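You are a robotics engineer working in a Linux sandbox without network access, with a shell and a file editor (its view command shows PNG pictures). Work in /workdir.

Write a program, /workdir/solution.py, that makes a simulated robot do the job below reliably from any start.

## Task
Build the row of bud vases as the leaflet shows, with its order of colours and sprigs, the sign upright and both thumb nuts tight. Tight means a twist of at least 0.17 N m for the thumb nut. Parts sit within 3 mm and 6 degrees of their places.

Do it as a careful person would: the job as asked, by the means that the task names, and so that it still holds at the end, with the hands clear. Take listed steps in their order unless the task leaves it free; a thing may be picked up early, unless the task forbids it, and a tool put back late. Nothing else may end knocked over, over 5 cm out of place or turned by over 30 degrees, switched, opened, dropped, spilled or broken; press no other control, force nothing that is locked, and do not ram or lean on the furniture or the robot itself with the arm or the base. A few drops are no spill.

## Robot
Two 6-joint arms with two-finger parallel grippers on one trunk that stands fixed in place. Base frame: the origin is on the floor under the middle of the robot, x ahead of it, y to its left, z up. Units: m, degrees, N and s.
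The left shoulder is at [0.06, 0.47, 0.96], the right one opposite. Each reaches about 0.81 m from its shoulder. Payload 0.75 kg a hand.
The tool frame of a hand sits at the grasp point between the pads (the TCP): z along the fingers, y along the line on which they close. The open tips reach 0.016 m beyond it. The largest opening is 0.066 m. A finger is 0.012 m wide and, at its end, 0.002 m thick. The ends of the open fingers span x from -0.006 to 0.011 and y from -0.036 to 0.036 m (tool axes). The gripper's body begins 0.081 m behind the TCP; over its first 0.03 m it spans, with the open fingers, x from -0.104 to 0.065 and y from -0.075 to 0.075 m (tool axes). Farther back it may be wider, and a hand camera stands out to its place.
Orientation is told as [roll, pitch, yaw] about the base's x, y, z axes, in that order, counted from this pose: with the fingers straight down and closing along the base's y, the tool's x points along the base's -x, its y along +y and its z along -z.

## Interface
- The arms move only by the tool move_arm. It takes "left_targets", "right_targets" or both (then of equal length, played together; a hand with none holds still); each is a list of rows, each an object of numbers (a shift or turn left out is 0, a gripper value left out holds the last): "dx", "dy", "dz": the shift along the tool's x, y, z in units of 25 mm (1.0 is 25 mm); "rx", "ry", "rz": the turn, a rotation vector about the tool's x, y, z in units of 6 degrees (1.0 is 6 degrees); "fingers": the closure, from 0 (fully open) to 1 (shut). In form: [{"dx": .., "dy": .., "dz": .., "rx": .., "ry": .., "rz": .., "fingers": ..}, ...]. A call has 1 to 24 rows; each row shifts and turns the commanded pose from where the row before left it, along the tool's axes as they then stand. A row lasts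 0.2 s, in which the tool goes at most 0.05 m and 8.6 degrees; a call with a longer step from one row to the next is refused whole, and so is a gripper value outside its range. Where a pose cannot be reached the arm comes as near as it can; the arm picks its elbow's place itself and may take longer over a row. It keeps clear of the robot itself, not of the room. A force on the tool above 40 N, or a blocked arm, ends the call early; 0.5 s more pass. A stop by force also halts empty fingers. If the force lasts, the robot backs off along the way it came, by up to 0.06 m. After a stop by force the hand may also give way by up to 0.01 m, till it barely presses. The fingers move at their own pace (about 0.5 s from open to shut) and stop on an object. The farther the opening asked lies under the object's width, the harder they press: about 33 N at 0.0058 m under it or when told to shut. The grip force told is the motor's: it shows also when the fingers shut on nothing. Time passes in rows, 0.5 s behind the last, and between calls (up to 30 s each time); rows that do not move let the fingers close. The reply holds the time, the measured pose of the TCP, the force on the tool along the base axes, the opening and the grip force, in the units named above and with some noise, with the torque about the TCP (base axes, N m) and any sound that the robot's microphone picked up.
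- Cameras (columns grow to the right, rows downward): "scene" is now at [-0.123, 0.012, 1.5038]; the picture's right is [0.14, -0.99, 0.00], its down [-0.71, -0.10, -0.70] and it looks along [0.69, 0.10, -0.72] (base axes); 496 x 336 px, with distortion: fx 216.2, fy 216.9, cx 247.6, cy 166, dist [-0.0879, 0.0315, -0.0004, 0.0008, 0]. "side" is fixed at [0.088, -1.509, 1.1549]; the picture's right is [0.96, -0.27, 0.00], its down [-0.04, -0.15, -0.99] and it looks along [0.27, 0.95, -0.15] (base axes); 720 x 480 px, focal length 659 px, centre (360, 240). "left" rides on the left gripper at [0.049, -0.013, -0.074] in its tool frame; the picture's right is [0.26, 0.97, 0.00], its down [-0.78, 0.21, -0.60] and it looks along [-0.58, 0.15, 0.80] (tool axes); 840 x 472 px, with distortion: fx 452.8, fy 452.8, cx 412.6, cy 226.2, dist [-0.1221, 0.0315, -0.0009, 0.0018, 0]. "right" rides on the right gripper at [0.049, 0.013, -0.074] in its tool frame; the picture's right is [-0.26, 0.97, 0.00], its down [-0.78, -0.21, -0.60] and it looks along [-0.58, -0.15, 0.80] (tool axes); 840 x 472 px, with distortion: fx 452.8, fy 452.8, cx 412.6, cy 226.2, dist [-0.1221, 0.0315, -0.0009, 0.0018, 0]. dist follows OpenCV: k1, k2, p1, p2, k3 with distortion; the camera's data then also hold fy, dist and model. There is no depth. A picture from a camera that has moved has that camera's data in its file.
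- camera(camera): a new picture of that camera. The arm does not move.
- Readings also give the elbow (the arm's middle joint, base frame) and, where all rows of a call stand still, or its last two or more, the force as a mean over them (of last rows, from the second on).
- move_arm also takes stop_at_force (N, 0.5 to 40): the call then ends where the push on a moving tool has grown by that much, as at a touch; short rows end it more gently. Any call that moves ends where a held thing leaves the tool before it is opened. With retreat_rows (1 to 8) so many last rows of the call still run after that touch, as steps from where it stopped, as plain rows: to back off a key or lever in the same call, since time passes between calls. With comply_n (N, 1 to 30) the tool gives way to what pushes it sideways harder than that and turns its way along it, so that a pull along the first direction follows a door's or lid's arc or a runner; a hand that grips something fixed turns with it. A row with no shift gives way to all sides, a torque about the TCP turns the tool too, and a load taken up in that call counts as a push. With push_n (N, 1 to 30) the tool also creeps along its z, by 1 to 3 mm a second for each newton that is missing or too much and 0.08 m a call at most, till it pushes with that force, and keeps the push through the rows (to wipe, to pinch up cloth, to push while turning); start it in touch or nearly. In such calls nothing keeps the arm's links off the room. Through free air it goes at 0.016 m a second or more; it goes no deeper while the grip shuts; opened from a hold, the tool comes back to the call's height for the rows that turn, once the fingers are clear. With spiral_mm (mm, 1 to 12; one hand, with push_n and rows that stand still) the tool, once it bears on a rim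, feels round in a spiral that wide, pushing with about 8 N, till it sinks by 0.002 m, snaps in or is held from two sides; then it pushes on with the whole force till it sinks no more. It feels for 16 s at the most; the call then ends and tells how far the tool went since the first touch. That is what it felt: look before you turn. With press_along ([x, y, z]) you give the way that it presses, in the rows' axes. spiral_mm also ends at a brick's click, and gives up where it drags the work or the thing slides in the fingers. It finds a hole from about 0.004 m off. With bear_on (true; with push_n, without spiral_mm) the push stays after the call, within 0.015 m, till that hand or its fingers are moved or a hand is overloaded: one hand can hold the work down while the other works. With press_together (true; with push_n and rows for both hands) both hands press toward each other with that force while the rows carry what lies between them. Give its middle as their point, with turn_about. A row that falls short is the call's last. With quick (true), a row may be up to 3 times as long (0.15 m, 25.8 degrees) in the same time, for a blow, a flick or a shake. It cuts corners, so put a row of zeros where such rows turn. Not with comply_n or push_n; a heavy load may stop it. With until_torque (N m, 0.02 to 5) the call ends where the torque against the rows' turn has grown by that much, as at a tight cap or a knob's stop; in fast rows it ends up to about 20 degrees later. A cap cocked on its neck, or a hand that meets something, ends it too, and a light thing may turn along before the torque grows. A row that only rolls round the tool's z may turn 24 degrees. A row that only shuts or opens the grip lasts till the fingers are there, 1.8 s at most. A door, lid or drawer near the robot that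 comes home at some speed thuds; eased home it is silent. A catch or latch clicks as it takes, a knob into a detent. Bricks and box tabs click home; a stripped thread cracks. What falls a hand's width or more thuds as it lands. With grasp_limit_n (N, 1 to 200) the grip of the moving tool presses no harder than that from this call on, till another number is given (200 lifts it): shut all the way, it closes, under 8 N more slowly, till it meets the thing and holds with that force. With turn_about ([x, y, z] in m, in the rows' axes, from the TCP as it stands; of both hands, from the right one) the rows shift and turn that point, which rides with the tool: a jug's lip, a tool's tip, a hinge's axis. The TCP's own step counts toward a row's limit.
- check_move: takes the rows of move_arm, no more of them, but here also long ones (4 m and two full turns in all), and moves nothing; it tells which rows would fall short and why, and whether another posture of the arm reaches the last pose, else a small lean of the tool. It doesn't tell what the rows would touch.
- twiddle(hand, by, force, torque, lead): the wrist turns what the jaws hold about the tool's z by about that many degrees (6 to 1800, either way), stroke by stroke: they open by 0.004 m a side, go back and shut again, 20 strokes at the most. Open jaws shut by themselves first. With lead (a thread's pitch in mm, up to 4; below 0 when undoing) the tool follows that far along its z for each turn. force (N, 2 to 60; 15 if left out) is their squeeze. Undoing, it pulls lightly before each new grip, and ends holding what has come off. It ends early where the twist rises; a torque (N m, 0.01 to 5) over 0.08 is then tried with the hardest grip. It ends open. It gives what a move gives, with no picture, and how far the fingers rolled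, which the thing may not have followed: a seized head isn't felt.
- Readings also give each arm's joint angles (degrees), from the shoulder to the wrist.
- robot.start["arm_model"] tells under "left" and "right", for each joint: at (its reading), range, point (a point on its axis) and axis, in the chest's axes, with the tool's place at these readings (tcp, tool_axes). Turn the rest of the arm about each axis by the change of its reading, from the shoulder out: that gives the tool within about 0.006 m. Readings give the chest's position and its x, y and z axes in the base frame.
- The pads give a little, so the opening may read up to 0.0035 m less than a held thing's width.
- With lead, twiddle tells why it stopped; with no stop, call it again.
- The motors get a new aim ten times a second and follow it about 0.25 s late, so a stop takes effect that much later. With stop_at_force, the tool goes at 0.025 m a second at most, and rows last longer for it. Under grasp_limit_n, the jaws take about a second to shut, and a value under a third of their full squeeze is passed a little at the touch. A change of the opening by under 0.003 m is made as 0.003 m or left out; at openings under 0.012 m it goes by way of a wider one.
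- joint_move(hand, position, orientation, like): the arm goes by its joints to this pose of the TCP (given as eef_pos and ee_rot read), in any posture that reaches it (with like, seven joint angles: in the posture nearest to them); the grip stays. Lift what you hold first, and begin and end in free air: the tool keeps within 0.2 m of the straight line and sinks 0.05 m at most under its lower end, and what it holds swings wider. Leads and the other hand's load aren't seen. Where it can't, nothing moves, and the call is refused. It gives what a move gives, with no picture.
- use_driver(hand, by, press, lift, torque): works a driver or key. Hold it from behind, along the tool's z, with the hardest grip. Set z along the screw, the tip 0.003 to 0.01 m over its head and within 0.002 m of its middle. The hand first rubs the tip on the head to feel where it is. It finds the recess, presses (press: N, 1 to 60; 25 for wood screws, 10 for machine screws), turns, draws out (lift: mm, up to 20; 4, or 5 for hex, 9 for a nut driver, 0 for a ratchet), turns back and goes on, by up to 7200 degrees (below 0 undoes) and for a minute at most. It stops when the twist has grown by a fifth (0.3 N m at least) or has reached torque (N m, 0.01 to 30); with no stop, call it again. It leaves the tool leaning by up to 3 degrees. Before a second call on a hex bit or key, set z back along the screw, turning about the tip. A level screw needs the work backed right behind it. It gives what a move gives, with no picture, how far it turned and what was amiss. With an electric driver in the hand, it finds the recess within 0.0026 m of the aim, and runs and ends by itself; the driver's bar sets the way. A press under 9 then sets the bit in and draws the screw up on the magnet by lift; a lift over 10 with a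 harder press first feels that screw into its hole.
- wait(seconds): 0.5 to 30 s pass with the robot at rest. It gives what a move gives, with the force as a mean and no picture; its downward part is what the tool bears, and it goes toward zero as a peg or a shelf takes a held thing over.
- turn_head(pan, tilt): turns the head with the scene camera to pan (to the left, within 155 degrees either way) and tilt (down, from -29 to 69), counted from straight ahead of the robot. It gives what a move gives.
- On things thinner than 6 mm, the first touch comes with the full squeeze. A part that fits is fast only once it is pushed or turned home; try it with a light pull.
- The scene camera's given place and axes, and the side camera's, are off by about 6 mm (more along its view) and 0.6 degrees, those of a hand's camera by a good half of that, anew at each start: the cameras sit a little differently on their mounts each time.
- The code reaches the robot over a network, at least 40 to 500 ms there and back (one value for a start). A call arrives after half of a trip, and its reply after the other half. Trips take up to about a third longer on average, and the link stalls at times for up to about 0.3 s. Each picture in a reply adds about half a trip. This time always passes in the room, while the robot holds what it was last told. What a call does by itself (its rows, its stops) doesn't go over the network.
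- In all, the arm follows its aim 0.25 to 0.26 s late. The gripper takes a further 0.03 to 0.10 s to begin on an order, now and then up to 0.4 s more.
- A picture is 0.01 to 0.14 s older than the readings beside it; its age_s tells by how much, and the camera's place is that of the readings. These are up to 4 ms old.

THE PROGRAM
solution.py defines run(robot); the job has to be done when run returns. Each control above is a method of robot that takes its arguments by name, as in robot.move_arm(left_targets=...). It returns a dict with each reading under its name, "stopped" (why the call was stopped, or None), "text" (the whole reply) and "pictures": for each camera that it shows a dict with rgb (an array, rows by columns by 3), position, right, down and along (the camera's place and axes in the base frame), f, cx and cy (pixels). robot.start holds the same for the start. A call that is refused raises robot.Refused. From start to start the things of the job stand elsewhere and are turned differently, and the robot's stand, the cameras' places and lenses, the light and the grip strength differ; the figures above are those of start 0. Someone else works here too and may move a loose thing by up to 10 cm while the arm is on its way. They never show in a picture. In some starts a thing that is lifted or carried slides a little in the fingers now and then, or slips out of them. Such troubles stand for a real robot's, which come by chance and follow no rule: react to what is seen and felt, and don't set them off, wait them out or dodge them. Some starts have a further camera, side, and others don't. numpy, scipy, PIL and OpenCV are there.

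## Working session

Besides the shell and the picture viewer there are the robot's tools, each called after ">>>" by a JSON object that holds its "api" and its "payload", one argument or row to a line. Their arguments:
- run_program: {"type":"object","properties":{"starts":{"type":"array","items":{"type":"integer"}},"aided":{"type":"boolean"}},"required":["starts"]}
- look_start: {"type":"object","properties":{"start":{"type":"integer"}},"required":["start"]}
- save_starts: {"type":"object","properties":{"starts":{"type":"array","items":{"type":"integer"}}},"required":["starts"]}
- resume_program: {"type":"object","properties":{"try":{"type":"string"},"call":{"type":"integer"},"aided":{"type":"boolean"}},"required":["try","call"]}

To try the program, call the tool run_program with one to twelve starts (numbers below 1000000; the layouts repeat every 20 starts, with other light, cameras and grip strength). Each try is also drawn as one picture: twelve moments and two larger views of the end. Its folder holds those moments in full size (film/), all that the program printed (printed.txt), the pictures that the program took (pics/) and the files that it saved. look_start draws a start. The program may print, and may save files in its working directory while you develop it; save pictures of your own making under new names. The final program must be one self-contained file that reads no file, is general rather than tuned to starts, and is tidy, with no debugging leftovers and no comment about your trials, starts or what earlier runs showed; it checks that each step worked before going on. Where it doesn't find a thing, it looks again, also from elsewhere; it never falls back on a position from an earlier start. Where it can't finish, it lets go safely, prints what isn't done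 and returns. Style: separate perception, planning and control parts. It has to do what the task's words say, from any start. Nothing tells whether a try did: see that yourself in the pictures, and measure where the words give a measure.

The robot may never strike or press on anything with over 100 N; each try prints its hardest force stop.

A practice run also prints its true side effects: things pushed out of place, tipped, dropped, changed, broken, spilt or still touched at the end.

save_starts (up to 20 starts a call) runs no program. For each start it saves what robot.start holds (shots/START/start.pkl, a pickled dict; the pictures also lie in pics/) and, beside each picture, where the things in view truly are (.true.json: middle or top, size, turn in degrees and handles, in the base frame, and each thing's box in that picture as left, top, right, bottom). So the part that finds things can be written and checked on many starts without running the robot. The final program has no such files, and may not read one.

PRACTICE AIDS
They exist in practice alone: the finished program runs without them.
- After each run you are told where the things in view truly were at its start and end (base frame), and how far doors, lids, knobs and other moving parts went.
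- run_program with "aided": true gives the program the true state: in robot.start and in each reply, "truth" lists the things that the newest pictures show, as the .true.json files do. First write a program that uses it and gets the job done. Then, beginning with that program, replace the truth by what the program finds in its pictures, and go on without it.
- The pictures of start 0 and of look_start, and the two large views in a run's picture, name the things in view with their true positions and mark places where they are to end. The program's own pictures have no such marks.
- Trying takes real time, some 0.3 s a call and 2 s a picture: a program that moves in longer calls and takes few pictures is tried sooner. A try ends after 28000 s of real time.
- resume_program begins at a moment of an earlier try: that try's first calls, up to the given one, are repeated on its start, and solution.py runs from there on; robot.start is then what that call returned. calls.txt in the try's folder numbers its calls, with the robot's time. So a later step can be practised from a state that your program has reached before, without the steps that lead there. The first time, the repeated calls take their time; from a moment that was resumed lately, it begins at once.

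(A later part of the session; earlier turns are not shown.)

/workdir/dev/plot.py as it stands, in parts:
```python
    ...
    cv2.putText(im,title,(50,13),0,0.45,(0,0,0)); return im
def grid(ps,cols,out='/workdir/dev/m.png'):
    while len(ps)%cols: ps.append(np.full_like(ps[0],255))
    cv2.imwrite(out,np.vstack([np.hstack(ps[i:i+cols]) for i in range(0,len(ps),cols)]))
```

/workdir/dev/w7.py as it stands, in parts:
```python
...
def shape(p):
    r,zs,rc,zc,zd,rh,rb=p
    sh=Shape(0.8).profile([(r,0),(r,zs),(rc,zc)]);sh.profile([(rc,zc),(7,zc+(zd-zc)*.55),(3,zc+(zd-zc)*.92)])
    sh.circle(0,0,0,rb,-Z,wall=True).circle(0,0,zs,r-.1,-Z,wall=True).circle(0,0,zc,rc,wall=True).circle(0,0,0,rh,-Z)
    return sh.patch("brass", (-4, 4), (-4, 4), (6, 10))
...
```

>>> {"api": "run_program", "payload": {
  "starts": [228,229,230,231,232,233,234,235,236,237,238,239]
}}

```text
start 228: the program ran to its end; ended at 2568 s after 1169 calls; force stops 0; side effects: none; picture: runs/049_start228/film.png
truly, at the start (base frame, m): vase stand base middle [0.457, 0.022, 0.761], turned -90.0 degrees; square post middle [0.492, -0.243, 0.799], turned -90.0 degrees; square post middle [0.492, -0.323, 0.799], turned -90.0 degrees; red bud vase middle [0.582, 0.277, 0.796], turned -90.0 degrees; money plant sprig middle [0.656, -0.235, 0.835], turned -90.0 degrees; orange bud vase middle [0.497, 0.277, 0.796], turned -40.0 degrees; yellow silk flower middle [0.58, -0.23, 0.824], turned -90.0 degrees; white bud vase middle [0.582, 0.342, 0.796], turned 10.0 degrees; money plant sprig middle [0.656, -0.295, 0.835], turned -90.0 degrees; green bud vase middle [0.497, 0.407, 0.796], turned 60.0 degrees; yellow silk flower middle [0.58, -0.29, 0.824], turned -90.0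 degrees; blue bud vase middle [0.582, 0.407, 0.796], turned 110.0 degrees; money plant sprig middle [0.656, -0.355, 0.835], turned -90.0 degrees; purple bud vase middle [0.497, 0.342, 0.796], turned 160.0 degrees; yellow silk flower middle [0.58, -0.35, 0.824], turned -90.0 degrees; neck rail middle [0.587, 0.022, 0.768], turned -90.0 degrees
truly, at the end (base frame, m): vase stand base middle [0.457, 0.023, 0.761], turned -90.0 degrees; square post middle [0.469, 0.2, 0.805], turned 88.0 degrees; square post middle [0.468, -0.154, 0.805], turned -93.0 degrees; red bud vase middle [0.47, 0.158, 0.811], turned -132.0 degrees; money plant sprig middle [0.461, -0.06, 0.856], turned 172.0 degrees; orange bud vase middle [0.47, 0.104, 0.811], turned -56.0 degrees; yellow silk flower middle [0.471, -0.112, 0.845], turned -67.0 degrees; white bud vase middle [0.47, 0.05, 0.811], turned -35.0 degrees; money plant sprig middle [0.467, 0.042, 0.856], turned -135.0 degrees; green bud vase middle [0.468, -0.003, 0.811], turned -16.0 degrees; yellow silk flower middle [0.47, -0.006, 0.845], turned 168.0 degrees; blue bud vase middle [0.469, -0.057, 0.811], turned 96.0 degrees; money plant sprig middle [0.469, 0.151, 0.856], turned -131.0 degrees; purple bud vase middle [0.468, -0.112, 0.811], turned -171.0 degrees; yellow silk flower middle [0.471, 0.101, 0.845], turned -168.0 degrees; neck rail middle [0.47, 0.022, 0.843], turned -90.0 degrees
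tighten the right nut: the nut is not tight, and is seen 0.6 mm above the rail
tighten the right nut: stopped in row 16 (right hand): the held thing left the tool
tighten the right nut: stopped in row 17 (right hand): the held thing left the tool
tighten the right nut: the nut is not tight, and is seen 0.5 mm above the rail
a nut is tight: it took 0.22 N m
a nut is tight: it took 0.18 N m
done

start 229: the program ran to its end; ended at 1906 s after 835 calls; force stops 0; side effects: none; picture: runs/049_start229/film.png
truly, at the start (base frame, m): vase stand base middle [0.457, 0.022, 0.761], turned -90.0 degrees; square post middle [0.492, -0.243, 0.799], turned -90.0 degrees; square post middle [0.492, -0.323, 0.799], turned -90.0 degrees; red bud vase middle [0.582, 0.277, 0.796], turned -90.0 degrees; money plant sprig middle [0.656, -0.235, 0.835], turned -90.0 degrees; orange bud vase middle [0.497, 0.277, 0.796], turned -40.0 degrees; yellow silk flower middle [0.58, -0.231, 0.824], turned -90.0 degrees; white bud vase middle [0.582, 0.342, 0.796], turned 10.0 degrees; money plant sprig middle [0.656, -0.295, 0.835], turned -90.0 degrees; green bud vase middle [0.497, 0.407, 0.796], turned 60.0 degrees; yellow silk flower middle [0.58, -0.291, 0.824], turned -90.0 degrees; blue bud vase middle [0.582, 0.407, 0.796], turned 110.0 degrees; money plant sprig middle [0.656, -0.355, 0.835], turned -90.0 degrees; purple bud vase middle [0.497, 0.342, 0.796], turned 160.0 degrees; yellow silk flower middle [0.58, -0.351, 0.824], turned -90.0 degrees; neck rail middle [0.587, 0.022, 0.768], turned -90.0 degrees
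truly, at the end (base frame, m): vase stand base middle [0.457, 0.021, 0.761], turned -90.0 degrees; square post middle [0.469, 0.198, 0.805], turned 87.0 degrees; square post middle [0.469, -0.156, 0.805], turned -92.0 degrees; red bud vase middle [0.469, 0.156, 0.811], turned -118.0 degrees; money plant sprig middle [0.464, -0.064, 0.856], turned 176.0 degrees; orange bud vase middle [0.469, 0.102, 0.811], turned -68.0 degrees; yellow silk flower middle [0.472, -0.114, 0.845], turned -71.0 degrees; white bud vase middle [0.469, 0.049, 0.811], turned -22.0 degrees; money plant sprig middle [0.467, 0.041, 0.856], turned -132.0 degrees; green bud vase middle [0.47, -0.005, 0.811], turned -31.0 degrees; yellow silk flower middle [0.467, -0.004, 0.845], turned 164.0 degrees; blue bud vase middle [0.469, -0.06, 0.811], turned 2.0 degrees; money plant sprig middle [0.465, 0.149, 0.856], turned -133.0 degrees; purple bud vase middle [0.469, -0.114, 0.811], turned 41.0 degrees; yellow silk flower middle [0.472, 0.103, 0.845], turned -169.0 degrees; neck rail middle [0.47, 0.022, 0.843], turned -90.0 degrees
start the left nut: not seen where expected: nut
a nut is tight: it took 0.26 N m
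a nut is tight: it took 0.26 N m
done

start 230: the program ran to its end; ended at 2407 s after 922 calls; force stops 0; side effects: none; picture: runs/049_start230/film.png
truly, at the start (base frame, m): vase stand base middle [0.457, 0.022, 0.761], turned -90.0 degrees; square post middle [0.492, -0.243, 0.799], turned -90.0 degrees; square post middle [0.492, -0.323, 0.799], turned -90.0 degrees; red bud vase middle [0.582, 0.277, 0.796], turned -90.0 degrees; money plant sprig middle [0.656, -0.235, 0.835], turned -90.0 degrees; orange bud vase middle [0.497, 0.277, 0.796], turned -40.0 degrees; yellow silk flower middle [0.58, -0.231, 0.824], turned -90.0 degrees; white bud vase middle [0.582, 0.342, 0.796], turned 10.0 degrees; money plant sprig middle [0.656, -0.295, 0.835], turned -90.0 degrees; green bud vase middle [0.497, 0.407, 0.796], turned 60.0 degrees; yellow silk flower middle [0.58, -0.291, 0.824], turned -90.0 degrees; blue bud vase middle [0.582, 0.407, 0.796], turned 110.0 degrees; money plant sprig middle [0.656, -0.355, 0.835], turned -90.0 degrees; purple bud vase middle [0.497, 0.342, 0.796], turned 160.0 degrees; yellow silk flower middle [0.58, -0.351, 0.824], turned -90.0 degrees; neck rail middle [0.587, 0.022, 0.768], turned -90.0 degrees
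truly, at the end (base frame, m): vase stand base middle [0.458, 0.023, 0.761], turned -90.0 degrees; square post middle [0.47, 0.2, 0.805], turned 88.0 degrees; square post middle [0.47, -0.155, 0.805], turned -92.0 degrees; red bud vase middle [0.47, 0.157, 0.811], turned -131.0 degrees; money plant sprig middle [0.476, -0.063, 0.856], turned -63.0 degrees; orange bud vase middle [0.47, 0.103, 0.811], turned -67.0 degrees; yellow silk flower middle [0.473, -0.114, 0.845], turned -68.0 degrees; white bud vase middle [0.47, 0.05, 0.811], turned -36.0 degrees; money plant sprig middle [0.475, 0.043, 0.856], turned -79.0 degrees; green bud vase middle [0.47, -0.005, 0.811], turned -32.0 degrees; yellow silk flower middle [0.472, -0.006, 0.845], turned 160.0 degrees; blue bud vase middle [0.47, -0.059, 0.811], turned 4.0 degrees; money plant sprig middle [0.468, 0.15, 0.856], turned -132.0 degrees; purple bud vase middle [0.471, -0.112, 0.811], turned 41.0 degrees; yellow silk flower middle [0.468, 0.102, 0.845], turned -165.0 degrees; neck rail middle [0.47, 0.023, 0.843], turned -90.0 degrees
start the left nut: not seen where expected: nut
a nut is tight: it took 0.24 N m
a nut is tight: it took 0.26 N m
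done

start 231: the program ran to its end; ended at 2090 s after 909 calls; force stops 0; side effects: none; picture: runs/049_start231/film.png
truly, at the start (base frame, m): vase stand base middle [0.45, 0.024, 0.761], turned -90.0 degrees; square post middle [0.486, -0.241, 0.799], turned -90.0 degrees; square post middle [0.486, -0.321, 0.799], turned -90.0 degrees; red bud vase middle [0.575, 0.279, 0.796], turned -90.0 degrees; money plant sprig middle [0.65, -0.233, 0.835], turned -90.0 degrees; orange bud vase middle [0.49, 0.279, 0.796], turned -40.0 degrees; yellow silk flower middle [0.574, -0.228, 0.824], turned -90.0 degrees; white bud vase middle [0.575, 0.344, 0.796], turned 10.0 degrees; money plant sprig middle [0.65, -0.293, 0.835], turned -90.0 degrees; green bud vase middle [0.49, 0.409, 0.796], turned 60.0 degrees; yellow silk flower middle [0.574, -0.288, 0.824], turned -90.0 degrees; blue bud vase middle [0.575, 0.409, 0.796], turned 110.0 degrees; money plant sprig middle [0.65, -0.353, 0.835], turned -90.0 degrees; purple bud vase middle [0.49, 0.344, 0.796], turned 160.0 degrees; yellow silk flower middle [0.574, -0.348, 0.824], turned -90.0 degrees; neck rail middle [0.58, 0.024, 0.768], turned -90.0 degrees
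truly, at the end (base frame, m): vase stand base middle [0.451, 0.024, 0.761], turned -90.0 degrees; square post middle [0.463, 0.201, 0.805], turned 87.0 degrees; square post middle [0.463, -0.153, 0.805], turned -92.0 degrees; red bud vase middle [0.463, 0.158, 0.811], turned -114.0 degrees; money plant sprig middle [0.465, -0.064, 0.856], turned -60.0 degrees; orange bud vase middle [0.464, 0.105, 0.811], turned -56.0 degrees; yellow silk flower middle [0.465, -0.113, 0.845], turned -68.0 degrees; white bud vase middle [0.464, 0.05, 0.811], turned -23.0 degrees; money plant sprig middle [0.469, 0.045, 0.856], turned -77.0 degrees; green bud vase middle [0.463, -0.003, 0.811], turned 50.0 degrees; yellow silk flower middle [0.465, -0.005, 0.845], turned 160.0 degrees; blue bud vase middle [0.463, -0.057, 0.811], turned 82.0 degrees; money plant sprig middle [0.462, 0.151, 0.856], turned -133.0 degrees; purple bud vase middle [0.463, -0.112, 0.811], turned 157.0 degrees; yellow silk flower middle [0.466, 0.104, 0.845], turned -163.0 degrees; neck rail middle [0.464, 0.023, 0.843], turned -90.0 degrees
a nut is tight: it took 0.24 N m
a nut is tight: it took 0.26 N m
done

start 232: the program ran to its end; ended at 1967 s after 878 calls; force stops 0; side effects: none; picture: runs/049_start232/film.png
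truly, at the start (base frame, m): vase stand base middle [0.448, 0.025, 0.761], turned -90.0 degrees; square post middle [0.483, -0.24, 0.799], turned -90.0 degrees; square post middle [0.483, -0.32, 0.799], turned -90.0 degrees; red bud vase middle [0.573, 0.28, 0.796], turned -90.0 degrees; money plant sprig middle [0.646, -0.233, 0.835], turned -90.0 degrees; orange bud vase middle [0.488, 0.28, 0.796], turned -40.0 degrees; yellow silk flower middle [0.571, -0.228, 0.824], turned -90.0 degrees; white bud vase middle [0.573, 0.345, 0.796], turned 10.0 degrees; money plant sprig middle [0.646, -0.293, 0.835], turned -90.0 degrees; green bud vase middle [0.488, 0.41, 0.796], turned 60.0 degrees; yellow silk flower middle [0.571, -0.288, 0.824], turned -90.0 degrees; blue bud vase middle [0.573, 0.41, 0.796], turned 110.0 degrees; money plant sprig middle [0.646, -0.353, 0.835], turned -90.0 degrees; purple bud vase middle [0.488, 0.345, 0.796], turned 160.0 degrees; yellow silk flower middle [0.571, -0.348, 0.824], turned -90.0 degrees; neck rail middle [0.578, 0.025, 0.768], turned -90.0 degrees
truly, at the end (base frame, m): vase stand base middle [0.446, 0.024, 0.761], turned -90.0 degrees; square post middle [0.459, 0.202, 0.805], turned 88.0 degrees; square post middle [0.458, -0.153, 0.805], turned -93.0 degrees; red bud vase middle [0.459, 0.159, 0.811], turned -129.0 degrees; money plant sprig middle [0.465, -0.062, 0.855], turned -51.0 degrees; orange bud vase middle [0.459, 0.106, 0.811], turned -58.0 degrees; yellow silk flower middle [0.461, -0.109, 0.845], turned -69.0 degrees; white bud vase middle [0.459, 0.051, 0.811], turned -37.0 degrees; money plant sprig middle [0.464, 0.047, 0.856], turned -81.0 degrees; green bud vase middle [0.458, -0.003,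 0.811], turned 52.0 degrees; yellow silk flower middle [0.46, -0.005, 0.845], turned 160.0 degrees; blue bud vase middle [0.459, -0.057, 0.811], turned 81.0 degrees; money plant sprig middle [0.456, 0.151, 0.856], turned -132.0 degrees; purple bud vase middle [0.459, -0.111, 0.811], turned 156.0 degrees; yellow silk flower middle [0.457, 0.104, 0.845], turned -169.0 degrees; neck rail middle [0.458, 0.023, 0.843], turned -90.0 degrees
start the right nut: not seen where expected: nut
a nut is tight: it took 0.24 N m
a nut is tight: it took 0.24 N m
done

start 233: the program ran to its end; ended at 2060 s after 885 calls; force stops 0; side effects: none; picture: runs/049_start233/film.png
truly, at the start (base frame, m): vase stand base middle [0.457, 0.022, 0.761], turned -90.0 degrees; square post middle [0.492, -0.243, 0.799], turned -90.0 degrees; square post middle [0.492, -0.323, 0.799], turned -90.0 degrees; red bud vase middle [0.582, 0.277, 0.796], turned -90.0 degrees; money plant sprig middle [0.656, -0.235, 0.835], turned -90.0 degrees; orange bud vase middle [0.497, 0.277, 0.796], turned -40.0 degrees; yellow silk flower middle [0.58, -0.231, 0.824], turned -90.0 degrees; white bud vase middle [0.582, 0.342, 0.796], turned 10.0 degrees; money plant sprig middle [0.656, -0.295, 0.835], turned -90.0 degrees; green bud vase middle [0.497, 0.407, 0.796], turned 60.0 degrees; yellow silk flower middle [0.58, -0.291, 0.824], turned -90.0 degrees; blue bud vase middle [0.582, 0.407, 0.796], turned 110.0 degrees; money plant sprig middle [0.656, -0.355, 0.835], turned -90.0 degrees; purple bud vase middle [0.497, 0.342, 0.796], turned 160.0 degrees; yellow silk flower middle [0.58, -0.351, 0.824], turned -90.0 degrees; neck rail middle [0.587, 0.022, 0.768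], turned -90.0 degrees
truly, at the end (base frame, m): vase stand base middle [0.458, 0.022, 0.761], turned -90.0 degrees; square post middle [0.471, 0.198, 0.805], turned 90.0 degrees; square post middle [0.469, -0.155, 0.805], turned -87.0 degrees; red bud vase middle [0.471, 0.157, 0.811], turned -110.0 degrees; money plant sprig middle [0.464, -0.063, 0.856], turned 174.0 degrees; orange bud vase middle [0.471, 0.103, 0.811], turned -59.0 degrees; yellow silk flower middle [0.471, -0.113, 0.845], turned -70.0 degrees; white bud vase middle [0.47, 0.049, 0.811], turned -22.0 degrees; money plant sprig middle [0.468, 0.042, 0.856], turned -145.0 degrees; green bud vase middle [0.47, -0.005, 0.811], turned 45.0 degrees; yellow silk flower middle [0.467, -0.006, 0.845], turned 171.0 degrees; blue bud vase middle [0.47, -0.06, 0.811], turned 80.0 degrees; money plant sprig middle [0.467, 0.15, 0.856], turned -134.0 degrees; purple bud vase middle [0.469, -0.113, 0.811], turned -172.0 degrees; yellow silk flower middle [0.468, 0.101, 0.845], turned -165.0 degrees; neck rail middle [0.471, 0.021, 0.843], turned -90.0 degrees
place the blue vase: not seen where expected: blue vase
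a nut is tight: it took 0.26 N m
a nut is tight: it took 0.26 N m
done

start 234: the program ran to its end; ended at 2339 s after 1089 calls; force stops 0; side effects: none; picture: runs/049_start234/film.png
truly, at the start (base frame, m): vase stand base middle [0.457, 0.022, 0.761], turned -90.0 degrees; square post middle [0.492, -0.243, 0.799], turned -90.0 degrees; square post middle [0.492, -0.323, 0.799], turned -90.0 degrees; red bud vase middle [0.582, 0.277, 0.796], turned -90.0 degrees; money plant sprig middle [0.656, -0.235, 0.835], turned -90.0 degrees; orange bud vase middle [0.497, 0.277, 0.796], turned -40.0 degrees; yellow silk flower middle [0.58, -0.231, 0.824], turned -90.0 degrees; white bud vase middle [0.582, 0.342, 0.796], turned 10.0 degrees; money plant sprig middle [0.656, -0.295, 0.835], turned -90.0 degrees; green bud vase middle [0.497, 0.407, 0.796], turned 60.0 degrees; yellow silk flower middle [0.58, -0.291, 0.824], turned -90.0 degrees; blue bud vase middle [0.582, 0.407, 0.796], turned 110.0 degrees; money plant sprig middle [0.656, -0.355, 0.835], turned -90.0 degrees; purple bud vase middle [0.497, 0.342, 0.796], turned 160.0 degrees; yellow silk flower middle [0.58, -0.351, 0.824], turned -90.0 degrees; neck rail middle [0.587, 0.022, 0.768], turned -90.0 degrees
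truly, at the end (base frame, m): vase stand base middle [0.457, 0.022, 0.761], turned -90.0 degrees; square post middle [0.469, 0.199, 0.805], turned 88.0 degrees; square post middle [0.468, -0.155, 0.805], turned -93.0 degrees; red bud vase middle [0.469, 0.156, 0.811], turned -130.0 degrees; money plant sprig middle [0.461, -0.063, 0.856], turned 176.0 degrees; orange bud vase middle [0.468, 0.102, 0.811], turned -59.0 degrees; yellow silk flower middle [0.47, -0.114, 0.845], turned -67.0 degrees; white bud vase middle [0.469, 0.048, 0.811], turned -37.0 degrees; money plant sprig middle [0.469, 0.046, 0.856], turned -129.0 degrees; green bud vase middle [0.468, -0.006, 0.811], turned 48.0 degrees; yellow silk flower middle [0.47, -0.007, 0.845], turned 159.0 degrees; blue bud vase middle [0.468, -0.059, 0.811], turned 0.0 degrees; money plant sprig middle [0.467, 0.148, 0.856], turned -129.0 degrees; purple bud vase middle [0.467, -0.113, 0.811], turned 40.0 degrees; yellow silk flower middle [0.471, 0.101, 0.845], turned -169.0 degrees; neck rail middle [0.47, 0.022, 0.843], turned -90.0 degrees
start the right nut: not seen where expected: nut
tighten the right nut: the nut is not tight, and is seen 0.7 mm above the rail
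a nut is tight: it took 0.22 N m
a nut is tight: it took 0.24 N m
place the flower sprig: something holds the right hand up
done

start 235: the program ran to its end; ended at 2090 s after 852 calls; force stops 0; side effects: none; picture: runs/049_start235/film.png
truly, at the start (base frame, m): vase stand base middle [0.457, 0.022, 0.761], turned -90.0 degrees; square post middle [0.492, -0.243, 0.799], turned -90.0 degrees; square post middle [0.492, -0.323, 0.799], turned -90.0 degrees; red bud vase middle [0.582, 0.277, 0.796], turned -90.0 degrees; money plant sprig middle [0.656, -0.235, 0.835], turned -90.0 degrees; orange bud vase middle [0.497, 0.277, 0.796], turned -40.0 degrees; yellow silk flower middle [0.58, -0.231, 0.824], turned -90.0 degrees; white bud vase middle [0.582, 0.342, 0.796], turned 10.0 degrees; money plant sprig middle [0.656, -0.295, 0.835], turned -90.0 degrees; green bud vase middle [0.497, 0.407, 0.796], turned 60.0 degrees; yellow silk flower middle [0.58, -0.291, 0.824], turned -90.0 degrees; blue bud vase middle [0.582, 0.407, 0.796], turned 110.0 degrees; money plant sprig middle [0.656, -0.355, 0.835], turned -90.0 degrees; purple bud vase middle [0.497, 0.342, 0.796], turned 160.0 degrees; yellow silk flower middle [0.58, -0.351, 0.824], turned -90.0 degrees; neck rail middle [0.587, 0.022, 0.768], turned -90.0 degrees
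truly, at the end (base frame, m): vase stand base middle [0.455, 0.023, 0.761], turned -90.0 degrees; square post middle [0.467, 0.2, 0.805], turned 89.0 degrees; square post middle [0.467, -0.155, 0.805], turned -91.0 degrees; red bud vase middle [0.467, 0.158, 0.811], turned -114.0 degrees; money plant sprig middle [0.472, -0.064, 0.856], turned -55.0 degrees; orange bud vase middle [0.468, 0.103, 0.811], turned -69.0 degrees; yellow silk flower middle [0.47, -0.113, 0.845], turned -70.0 degrees; white bud vase middle [0.468, 0.05, 0.811], turned -48.0 degrees; money plant sprig middle [0.47, 0.042, 0.856], turned -83.0 degrees; green bud vase middle [0.467, -0.004, 0.811], turned -30.0 degrees; yellow silk flower middle [0.47, -0.003, 0.845], turned 161.0 degrees; blue bud vase middle [0.467, -0.057, 0.811], turned 6.0 degrees; money plant sprig middle [0.463, 0.151, 0.856], turned -136.0 degrees; purple bud vase middle [0.467, -0.112, 0.811], turned 43.0 degrees; yellow silk flower middle [0.465, 0.102, 0.845], turned -173.0 degrees; neck rail middle [0.468, 0.022, 0.843], turned -90.0 degrees
a nut is tight: it took 0.24 N m
a nut is tight: it took 0.26 N m
done

start 236: the program ran to its end; ended at 1964 s after 862 calls; force stops 0; side effects: none; picture: runs/049_start236/film.png
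truly, at the start (base frame, m): vase stand base middle [0.449, 0.017, 0.761], turned -91.0 degrees; square post middle [0.481, -0.248, 0.799], turned -91.0 degrees; square post middle [0.479, -0.328, 0.799], turned -91.0 degrees; red bud vase middle [0.578, 0.27, 0.796], turned -91.0 degrees; money plant sprig middle [0.644, -0.243, 0.835], turned -91.0 degrees; orange bud vase middle [0.493, 0.272, 0.796], turned -41.0 degrees; yellow silk flower middle [0.568, -0.237, 0.824], turned -91.0 degrees; white bud vase middle [0.579, 0.335, 0.796], turned 9.0 degrees; money plant sprig middle [0.643, -0.303, 0.835], turned -91.0 degrees; green bud vase middle [0.495, 0.401, 0.796], turned 59.0 degrees; yellow silk flower middle [0.568, -0.297, 0.824], turned -91.0 degrees; blue bud vase middle [0.579, 0.4, 0.796], turned 109.0 degrees; money plant sprig middle [0.643, -0.363, 0.835], turned -91.0 degrees; purple bud vase middle [0.494, 0.336, 0.796], turned 159.0 degrees; yellow silk flower middle [0.567, -0.357, 0.824], turned -91.0 degrees; neck rail middle [0.579, 0.015, 0.768], turned -91.0 degrees
truly, at the end (base frame, m): vase stand base middle [0.448, 0.017, 0.761], turned -91.0 degrees; square post middle [0.462, 0.195, 0.805], turned 87.0 degrees; square post middle [0.457, -0.16, 0.805], turned -93.0 degrees; red bud vase middle [0.461, 0.152, 0.811], turned -122.0 degrees; money plant sprig middle [0.462, -0.064, 0.856], turned -56.0 degrees; orange bud vase middle [0.462, 0.098, 0.811], turned -61.0 degrees; yellow silk flower middle [0.456, -0.116, 0.845], turned -69.0 degrees; white bud vase middle [0.459, 0.044, 0.811], turned -21.0 degrees; money plant sprig middle [0.462, 0.036, 0.855], turned -85.0 degrees; green bud vase middle [0.459, -0.01,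 0.811], turned 50.0 degrees; yellow silk flower middle [0.462, -0.01, 0.845], turned 163.0 degrees; blue bud vase middle [0.459, -0.064, 0.811], turned 81.0 degrees; money plant sprig middle [0.46, 0.145, 0.856], turned -137.0 degrees; purple bud vase middle [0.458, -0.117, 0.811], turned -172.0 degrees; yellow silk flower middle [0.459, 0.096, 0.845], turned -168.0 degrees; neck rail middle [0.46, 0.016, 0.843], turned -91.0 degrees
a nut is tight: it took 0.22 N m
a nut is tight: it took 0.26 N m
done

start 237: the program ran to its end; ended at 2215 s after 866 calls; force stops 0; side effects: none; picture: runs/049_start237/film.png
truly, at the start (base frame, m): vase stand base middle [0.441, 0.018, 0.761], turned -89.0 degrees; square post middle [0.48, -0.246, 0.799], turned -89.0 degrees; square post middle [0.481, -0.326, 0.799], turned -89.0 degrees; red bud vase middle [0.562, 0.275, 0.796], turned -89.0 degrees; money plant sprig middle [0.643, -0.236, 0.835], turned -89.0 degrees; orange bud vase middle [0.477, 0.274, 0.796], turned -39.0 degrees; yellow silk flower middle [0.567, -0.233, 0.824], turned -89.0 degrees; white bud vase middle [0.561, 0.34, 0.796], turned 11.0 degrees; money plant sprig middle [0.644, -0.296, 0.835], turned -89.0 degrees; green bud vase middle [0.475, 0.404, 0.796], turned 61.0 degrees; yellow silk flower middle [0.568, -0.293, 0.824], turned -89.0 degrees; blue bud vase middle [0.56, 0.405, 0.796], turned 111.0 degrees; money plant sprig middle [0.645, -0.356, 0.835], turned -89.0 degrees; purple bud vase middle [0.476, 0.339, 0.796], turned 161.0 degrees; yellow silk flower middle [0.569, -0.353, 0.824], turned -89.0 degrees; neck rail middle [0.571, 0.02, 0.768], turned -89.0 degrees
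truly, at the end (base frame, m): vase stand base middle [0.44, 0.019, 0.761], turned -89.0 degrees; square post middle [0.449, 0.196, 0.805], turned 88.0 degrees; square post middle [0.455, -0.158, 0.805], turned -91.0 degrees; red bud vase middle [0.45, 0.154, 0.811], turned -111.0 degrees; money plant sprig middle [0.452, -0.063, 0.856], turned 172.0 degrees; orange bud vase middle [0.451, 0.099, 0.811], turned -83.0 degrees; yellow silk flower middle [0.454, -0.114, 0.845], turned -70.0 degrees; white bud vase middle [0.452, 0.045, 0.811], turned -40.0 degrees; money plant sprig middle [0.453, 0.041, 0.856], turned -122.0 degrees; green bud vase middle [0.453, -0.008, 0.811], turned 55.0 degrees; yellow silk flower middle [0.455, -0.009, 0.845], turned 152.0 degrees; blue bud vase middle [0.454, -0.063, 0.811], turned 92.0 degrees; money plant sprig middle [0.446, 0.146, 0.856], turned -134.0 degrees; purple bud vase middle [0.454, -0.116, 0.811], turned 177.0 degrees; yellow silk flower middle [0.454, 0.099, 0.845], turned -169.0 degrees; neck rail middle [0.451, 0.018, 0.843], turned -89.0 degrees
a nut is tight: it took 0.26 N m
a nut is tight: it took 0.26 N m
done

start 238: the program ran to its end; ended at 1858 s after 834 calls; force stops 0; side effects: none; picture: runs/049_start238/film.png
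truly, at the start (base frame, m): vase stand base middle [0.457, 0.022, 0.761], turned -90.0 degrees; square post middle [0.492, -0.243, 0.799], turned -90.0 degrees; square post middle [0.492, -0.323, 0.799], turned -90.0 degrees; red bud vase middle [0.582, 0.277, 0.796], turned -90.0 degrees; money plant sprig middle [0.656, -0.235, 0.835], turned -90.0 degrees; orange bud vase middle [0.497, 0.277, 0.796], turned -40.0 degrees; yellow silk flower middle [0.58, -0.231, 0.824], turned -90.0 degrees; white bud vase middle [0.582, 0.342, 0.796], turned 10.0 degrees; money plant sprig middle [0.656, -0.295, 0.835], turned -90.0 degrees; green bud vase middle [0.497, 0.407, 0.796], turned 60.0 degrees; yellow silk flower middle [0.58, -0.291, 0.824], turned -90.0 degrees; blue bud vase middle [0.582, 0.407, 0.796], turned 110.0 degrees; money plant sprig middle [0.656, -0.355, 0.835], turned -90.0 degrees; purple bud vase middle [0.497, 0.342, 0.796], turned 160.0 degrees; yellow silk flower middle [0.58, -0.351, 0.824], turned -90.0 degrees; neck rail middle [0.587, 0.022, 0.768], turned -90.0 degrees
truly, at the end (base frame, m): vase stand base middle [0.457, 0.022, 0.761], turned -90.0 degrees; square post middle [0.469, 0.199, 0.805], turned 88.0 degrees; square post middle [0.469, -0.155, 0.805], turned -92.0 degrees; red bud vase middle [0.469, 0.156, 0.811], turned -114.0 degrees; money plant sprig middle [0.475, -0.065, 0.856], turned -52.0 degrees; orange bud vase middle [0.469, 0.103, 0.811], turned -68.0 degrees; yellow silk flower middle [0.471, -0.115, 0.845], turned -67.0 degrees; white bud vase middle [0.469, 0.05, 0.811], turned -36.0 degrees; money plant sprig middle [0.47, 0.041, 0.856], turned -88.0 degrees; green bud vase middle [0.47, -0.005,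 0.811], turned -33.0 degrees; yellow silk flower middle [0.472, -0.005, 0.845], turned 168.0 degrees; blue bud vase middle [0.469, -0.06, 0.811], turned -3.0 degrees; money plant sprig middle [0.468, 0.149, 0.856], turned -132.0 degrees; purple bud vase middle [0.469, -0.113, 0.811], turned 40.0 degrees; yellow silk flower middle [0.471, 0.1, 0.845], turned -173.0 degrees; neck rail middle [0.469, 0.021, 0.843], turned -90.0 degrees
a nut is tight: it took 0.24 N m
a nut is tight: it took 0.26 N m
done

start 239: the program ran to its end; ended at 2082 s after 870 calls; force stops 0; side effects: none; picture: runs/049_start239/film.png
truly, at the start (base frame, m): vase stand base middle [0.457, 0.022, 0.761], turned -90.0 degrees; square post middle [0.492, -0.243, 0.799], turned -90.0 degrees; square post middle [0.492, -0.323, 0.799], turned -90.0 degrees; red bud vase middle [0.582, 0.277, 0.796], turned -90.0 degrees; money plant sprig middle [0.656, -0.235, 0.835], turned -90.0 degrees; orange bud vase middle [0.497, 0.277, 0.796], turned -40.0 degrees; yellow silk flower middle [0.58, -0.23, 0.824], turned -90.0 degrees; white bud vase middle [0.582, 0.342, 0.796], turned 10.0 degrees; money plant sprig middle [0.656, -0.295, 0.835], turned -90.0 degrees; green bud vase middle [0.497, 0.407, 0.796], turned 60.0 degrees; yellow silk flower middle [0.58, -0.29, 0.824], turned -90.0 degrees; blue bud vase middle [0.582, 0.407, 0.796], turned 110.0 degrees; money plant sprig middle [0.656, -0.355, 0.835], turned -90.0 degrees; purple bud vase middle [0.497, 0.342, 0.796], turned 160.0 degrees; yellow silk flower middle [0.58, -0.35, 0.824], turned -90.0 degrees; neck rail middle [0.587, 0.022, 0.768], turned -90.0 degrees
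truly, at the end (base frame, m): vase stand base middle [0.457, 0.023, 0.761], turned -90.0 degrees; square post middle [0.469, 0.2, 0.805], turned 87.0 degrees; square post middle [0.469, -0.155, 0.805], turned -92.0 degrees; red bud vase middle [0.469, 0.157, 0.811], turned -134.0 degrees; money plant sprig middle [0.474, -0.059, 0.856], turned -53.0 degrees; orange bud vase middle [0.468, 0.104, 0.811], turned -70.0 degrees; yellow silk flower middle [0.468, -0.11, 0.845], turned -70.0 degrees; white bud vase middle [0.469, 0.049, 0.811], turned -36.0 degrees; money plant sprig middle [0.473, 0.042, 0.856], turned -92.0 degrees; green bud vase middle [0.468, -0.004, 0.811], turned -35.0 degrees; yellow silk flower middle [0.47, -0.006, 0.845], turned 161.0 degrees; blue bud vase middle [0.469, -0.059, 0.811], turned 19.0 degrees; money plant sprig middle [0.466, 0.15, 0.856], turned -134.0 degrees; purple bud vase middle [0.469, -0.112, 0.811], turned 41.0 degrees; yellow silk flower middle [0.471, 0.104, 0.845], turned -166.0 degrees; neck rail middle [0.469, 0.022, 0.843], turned -90.0 degrees
start the left nut: not seen where expected: nut
a nut is tight: it took 0.26 N m
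a nut is tight: it took 0.26 N m
done
```

```bash
cd /workdir; ls runs/049_start228 runs/049_start228/film; ls runs/049_start228/pics | tail -6; tail -5 runs/049_start228/calls.txt | cut -c1-250; cmp solution.py dev/snap/049_solution.py && echo same
```

```text
runs/049_start228:
calls.txt
film
film.png
pics
printed.txt
solution.py

runs/049_start228/film:
00_0s.png
01_47s.png
02_131s.png
03_226s.png
04_366s.png
05_571s.png
06_876s.png
07_1087s.png
08_1346s.png
09_1662s.png
10_2156s.png
11_2568s.png
987_left.json
987_left.png
995_right.json
995_right.png
999_right.json
999_right.png
1165 2552.2 s move_arm
1166 2556.3 s move_arm
1167 2556.5 s camera
1168 2564.0 s move_arm
1169 2568.3 s move_arm
same
```

View /workdir/runs/049_start228/film.png

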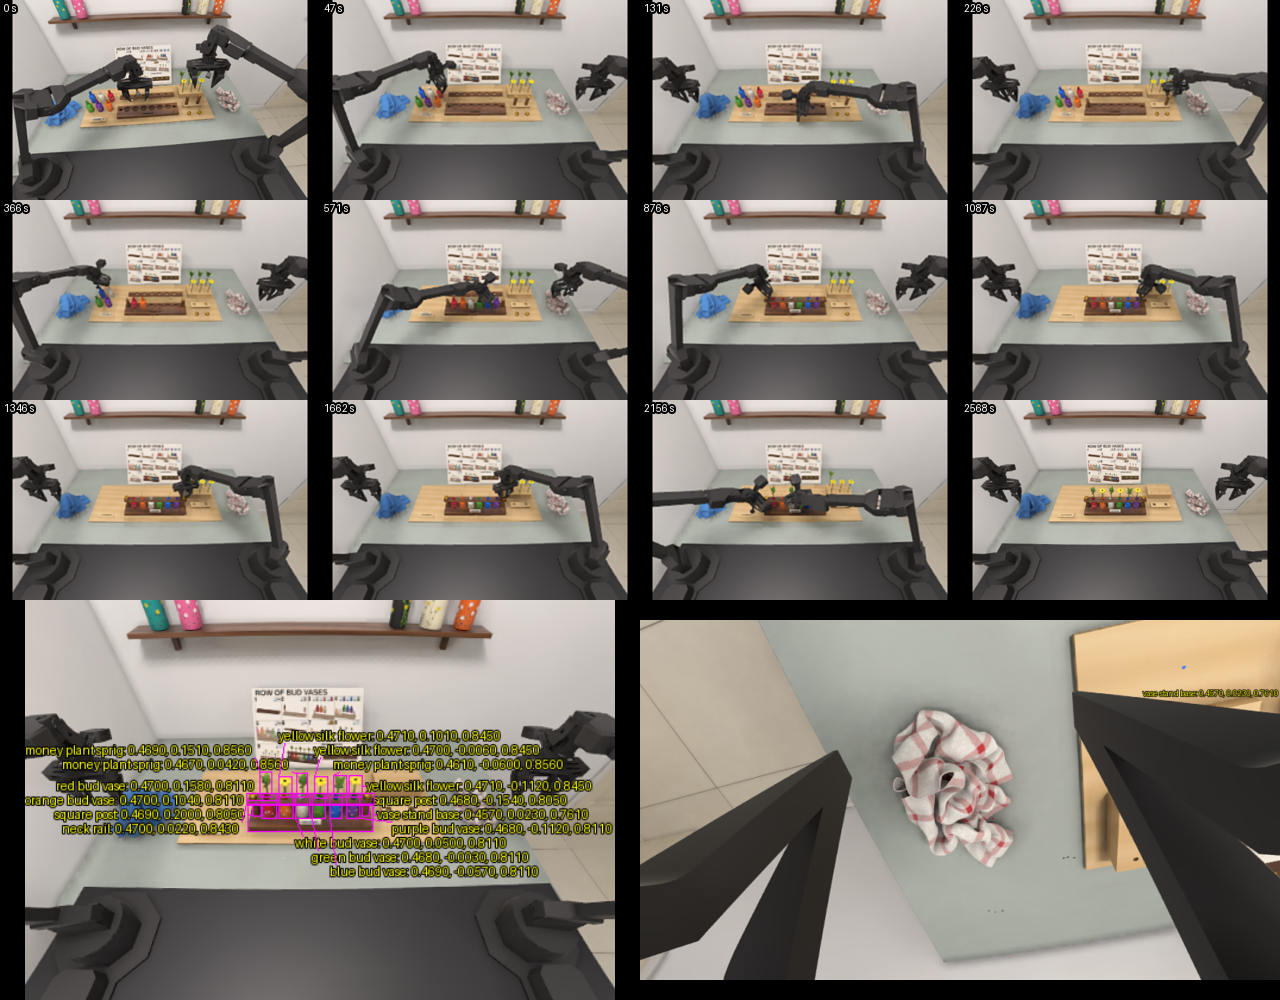

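```bash
cd /workdir && cat > dev/ends.py <<'EOF'
import glob,sys,cv2,numpy as np,os
run=sys.argv[1];tiles=[]
for d in sorted(glob.glob(f'/workdir/runs/{run}_start*')):
    P=sorted(glob.glob(d+'/pics/*.png'),key=lambda p:int(os.path.basename(p).split('_')[0]))[-2:]
    for p in P:
        im=cv2.imread(p)[::-1,::-1];x=(220 if 'left' in p else 160)
        im=((im[70:460,x:x+460]/255.)**.8*255).astype(np.uint8).copy()
        cv2.putText(im,d[-3:]+' '+os.path.basename(p),(4,16),0,.55,(255,0,255),2);tiles.append(im)
for k in range(0,len(tiles),12):
    T=tiles[k:k+12];T+=[T[0]*0]*(-len(T)%4)
    cv2.imwrite(f'/workdir/dev/e{k//12}.png',np.vstack([np.hstack(T[i:i+4]) for i in range(0,len(T),4)]))
EOF
python3 dev/ends.py 049
```

```text
(no output)
```

View /workdir/dev/e0.png

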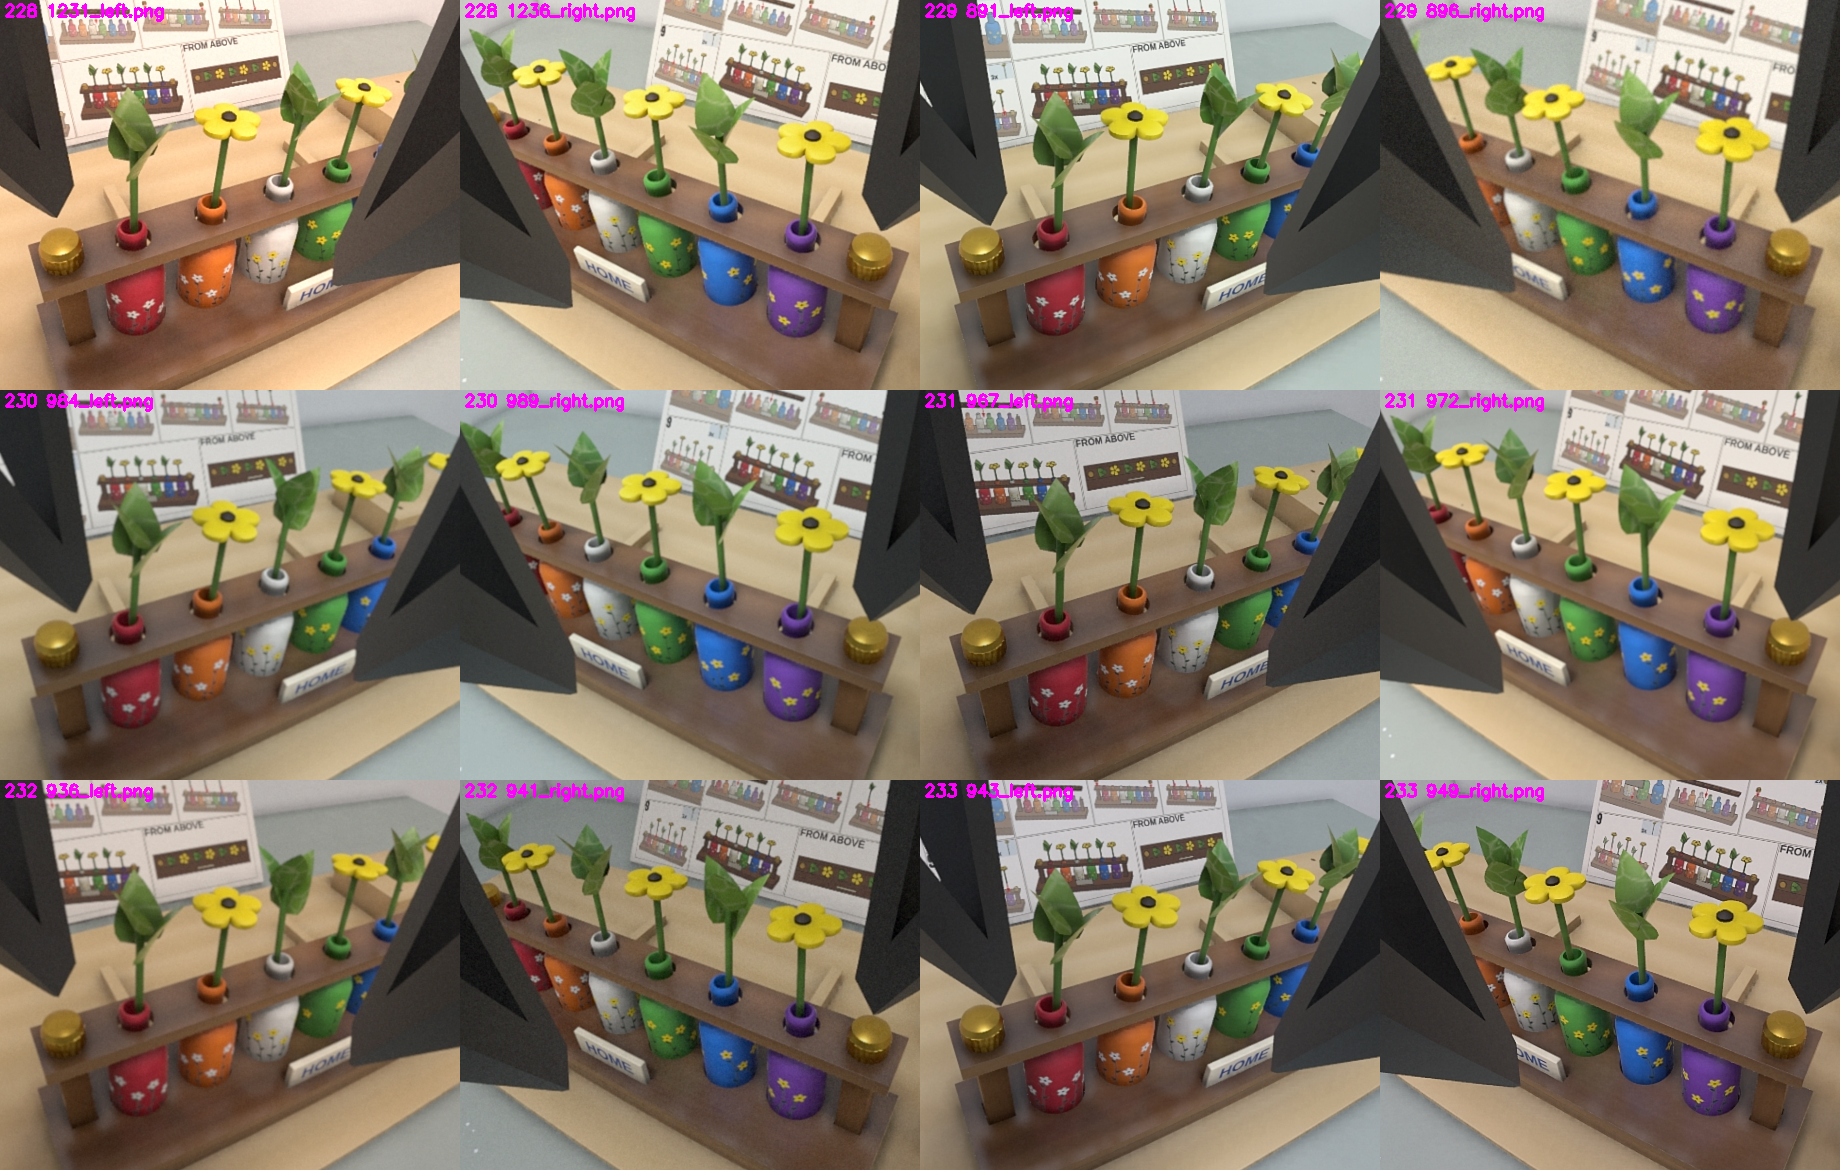

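View /workdir/dev/e1.png

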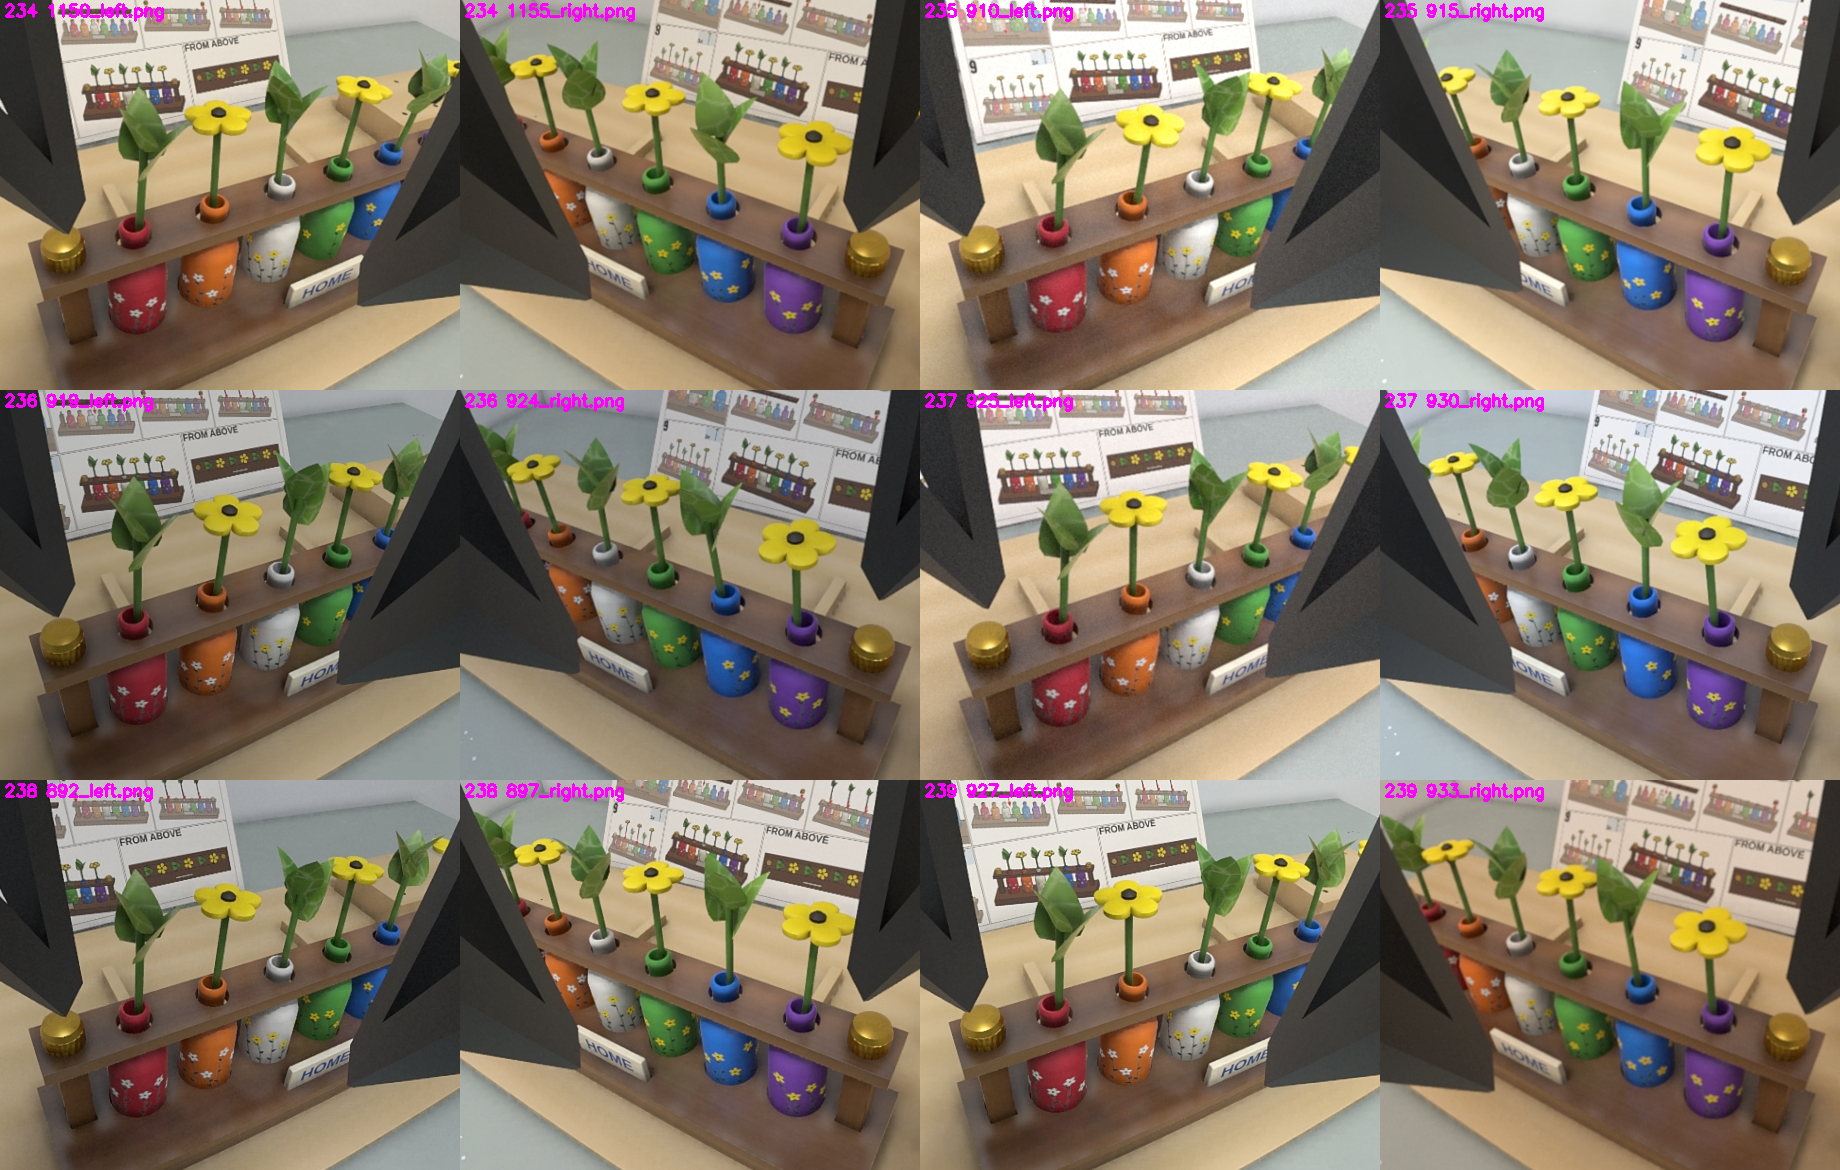

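```bash
cd /workdir; cat > dev/films.py <<'EOF'
import glob,sys,cv2,numpy as np,os
rows=[]
for s,ks in (('229',(2,5,6,7,8)),('230',(2,5,6,7,8)),('232',(2,5,6,7,8)),('234',(2,5,6,7,8)),('239',(2,5,6,7,8)),('233',(1,3,4,5,6))):
    F=sorted(glob.glob(f'/workdir/runs/049_start{s}/film/*.png'));row=[]
    for k in ks:
        im=cv2.imread(F[k]);h,w=im.shape[:2]
        c=im[int(h*.38):int(h*.70),int(w*.24):int(w*.78)];c=cv2.resize(c,(380,152),interpolation=cv2.INTER_CUBIC)
        cv2.putText(c,s+' '+os.path.basename(F[k])[3:-4],(2,12),0,.45,(255,0,255),1);row.append(c)
    rows.append(np.hstack(row))
cv2.imwrite('/workdir/dev/m.png',np.vstack(rows));print(im.shape)
EOF
python3 dev/films.py
```

```text
(400, 640, 3)
```

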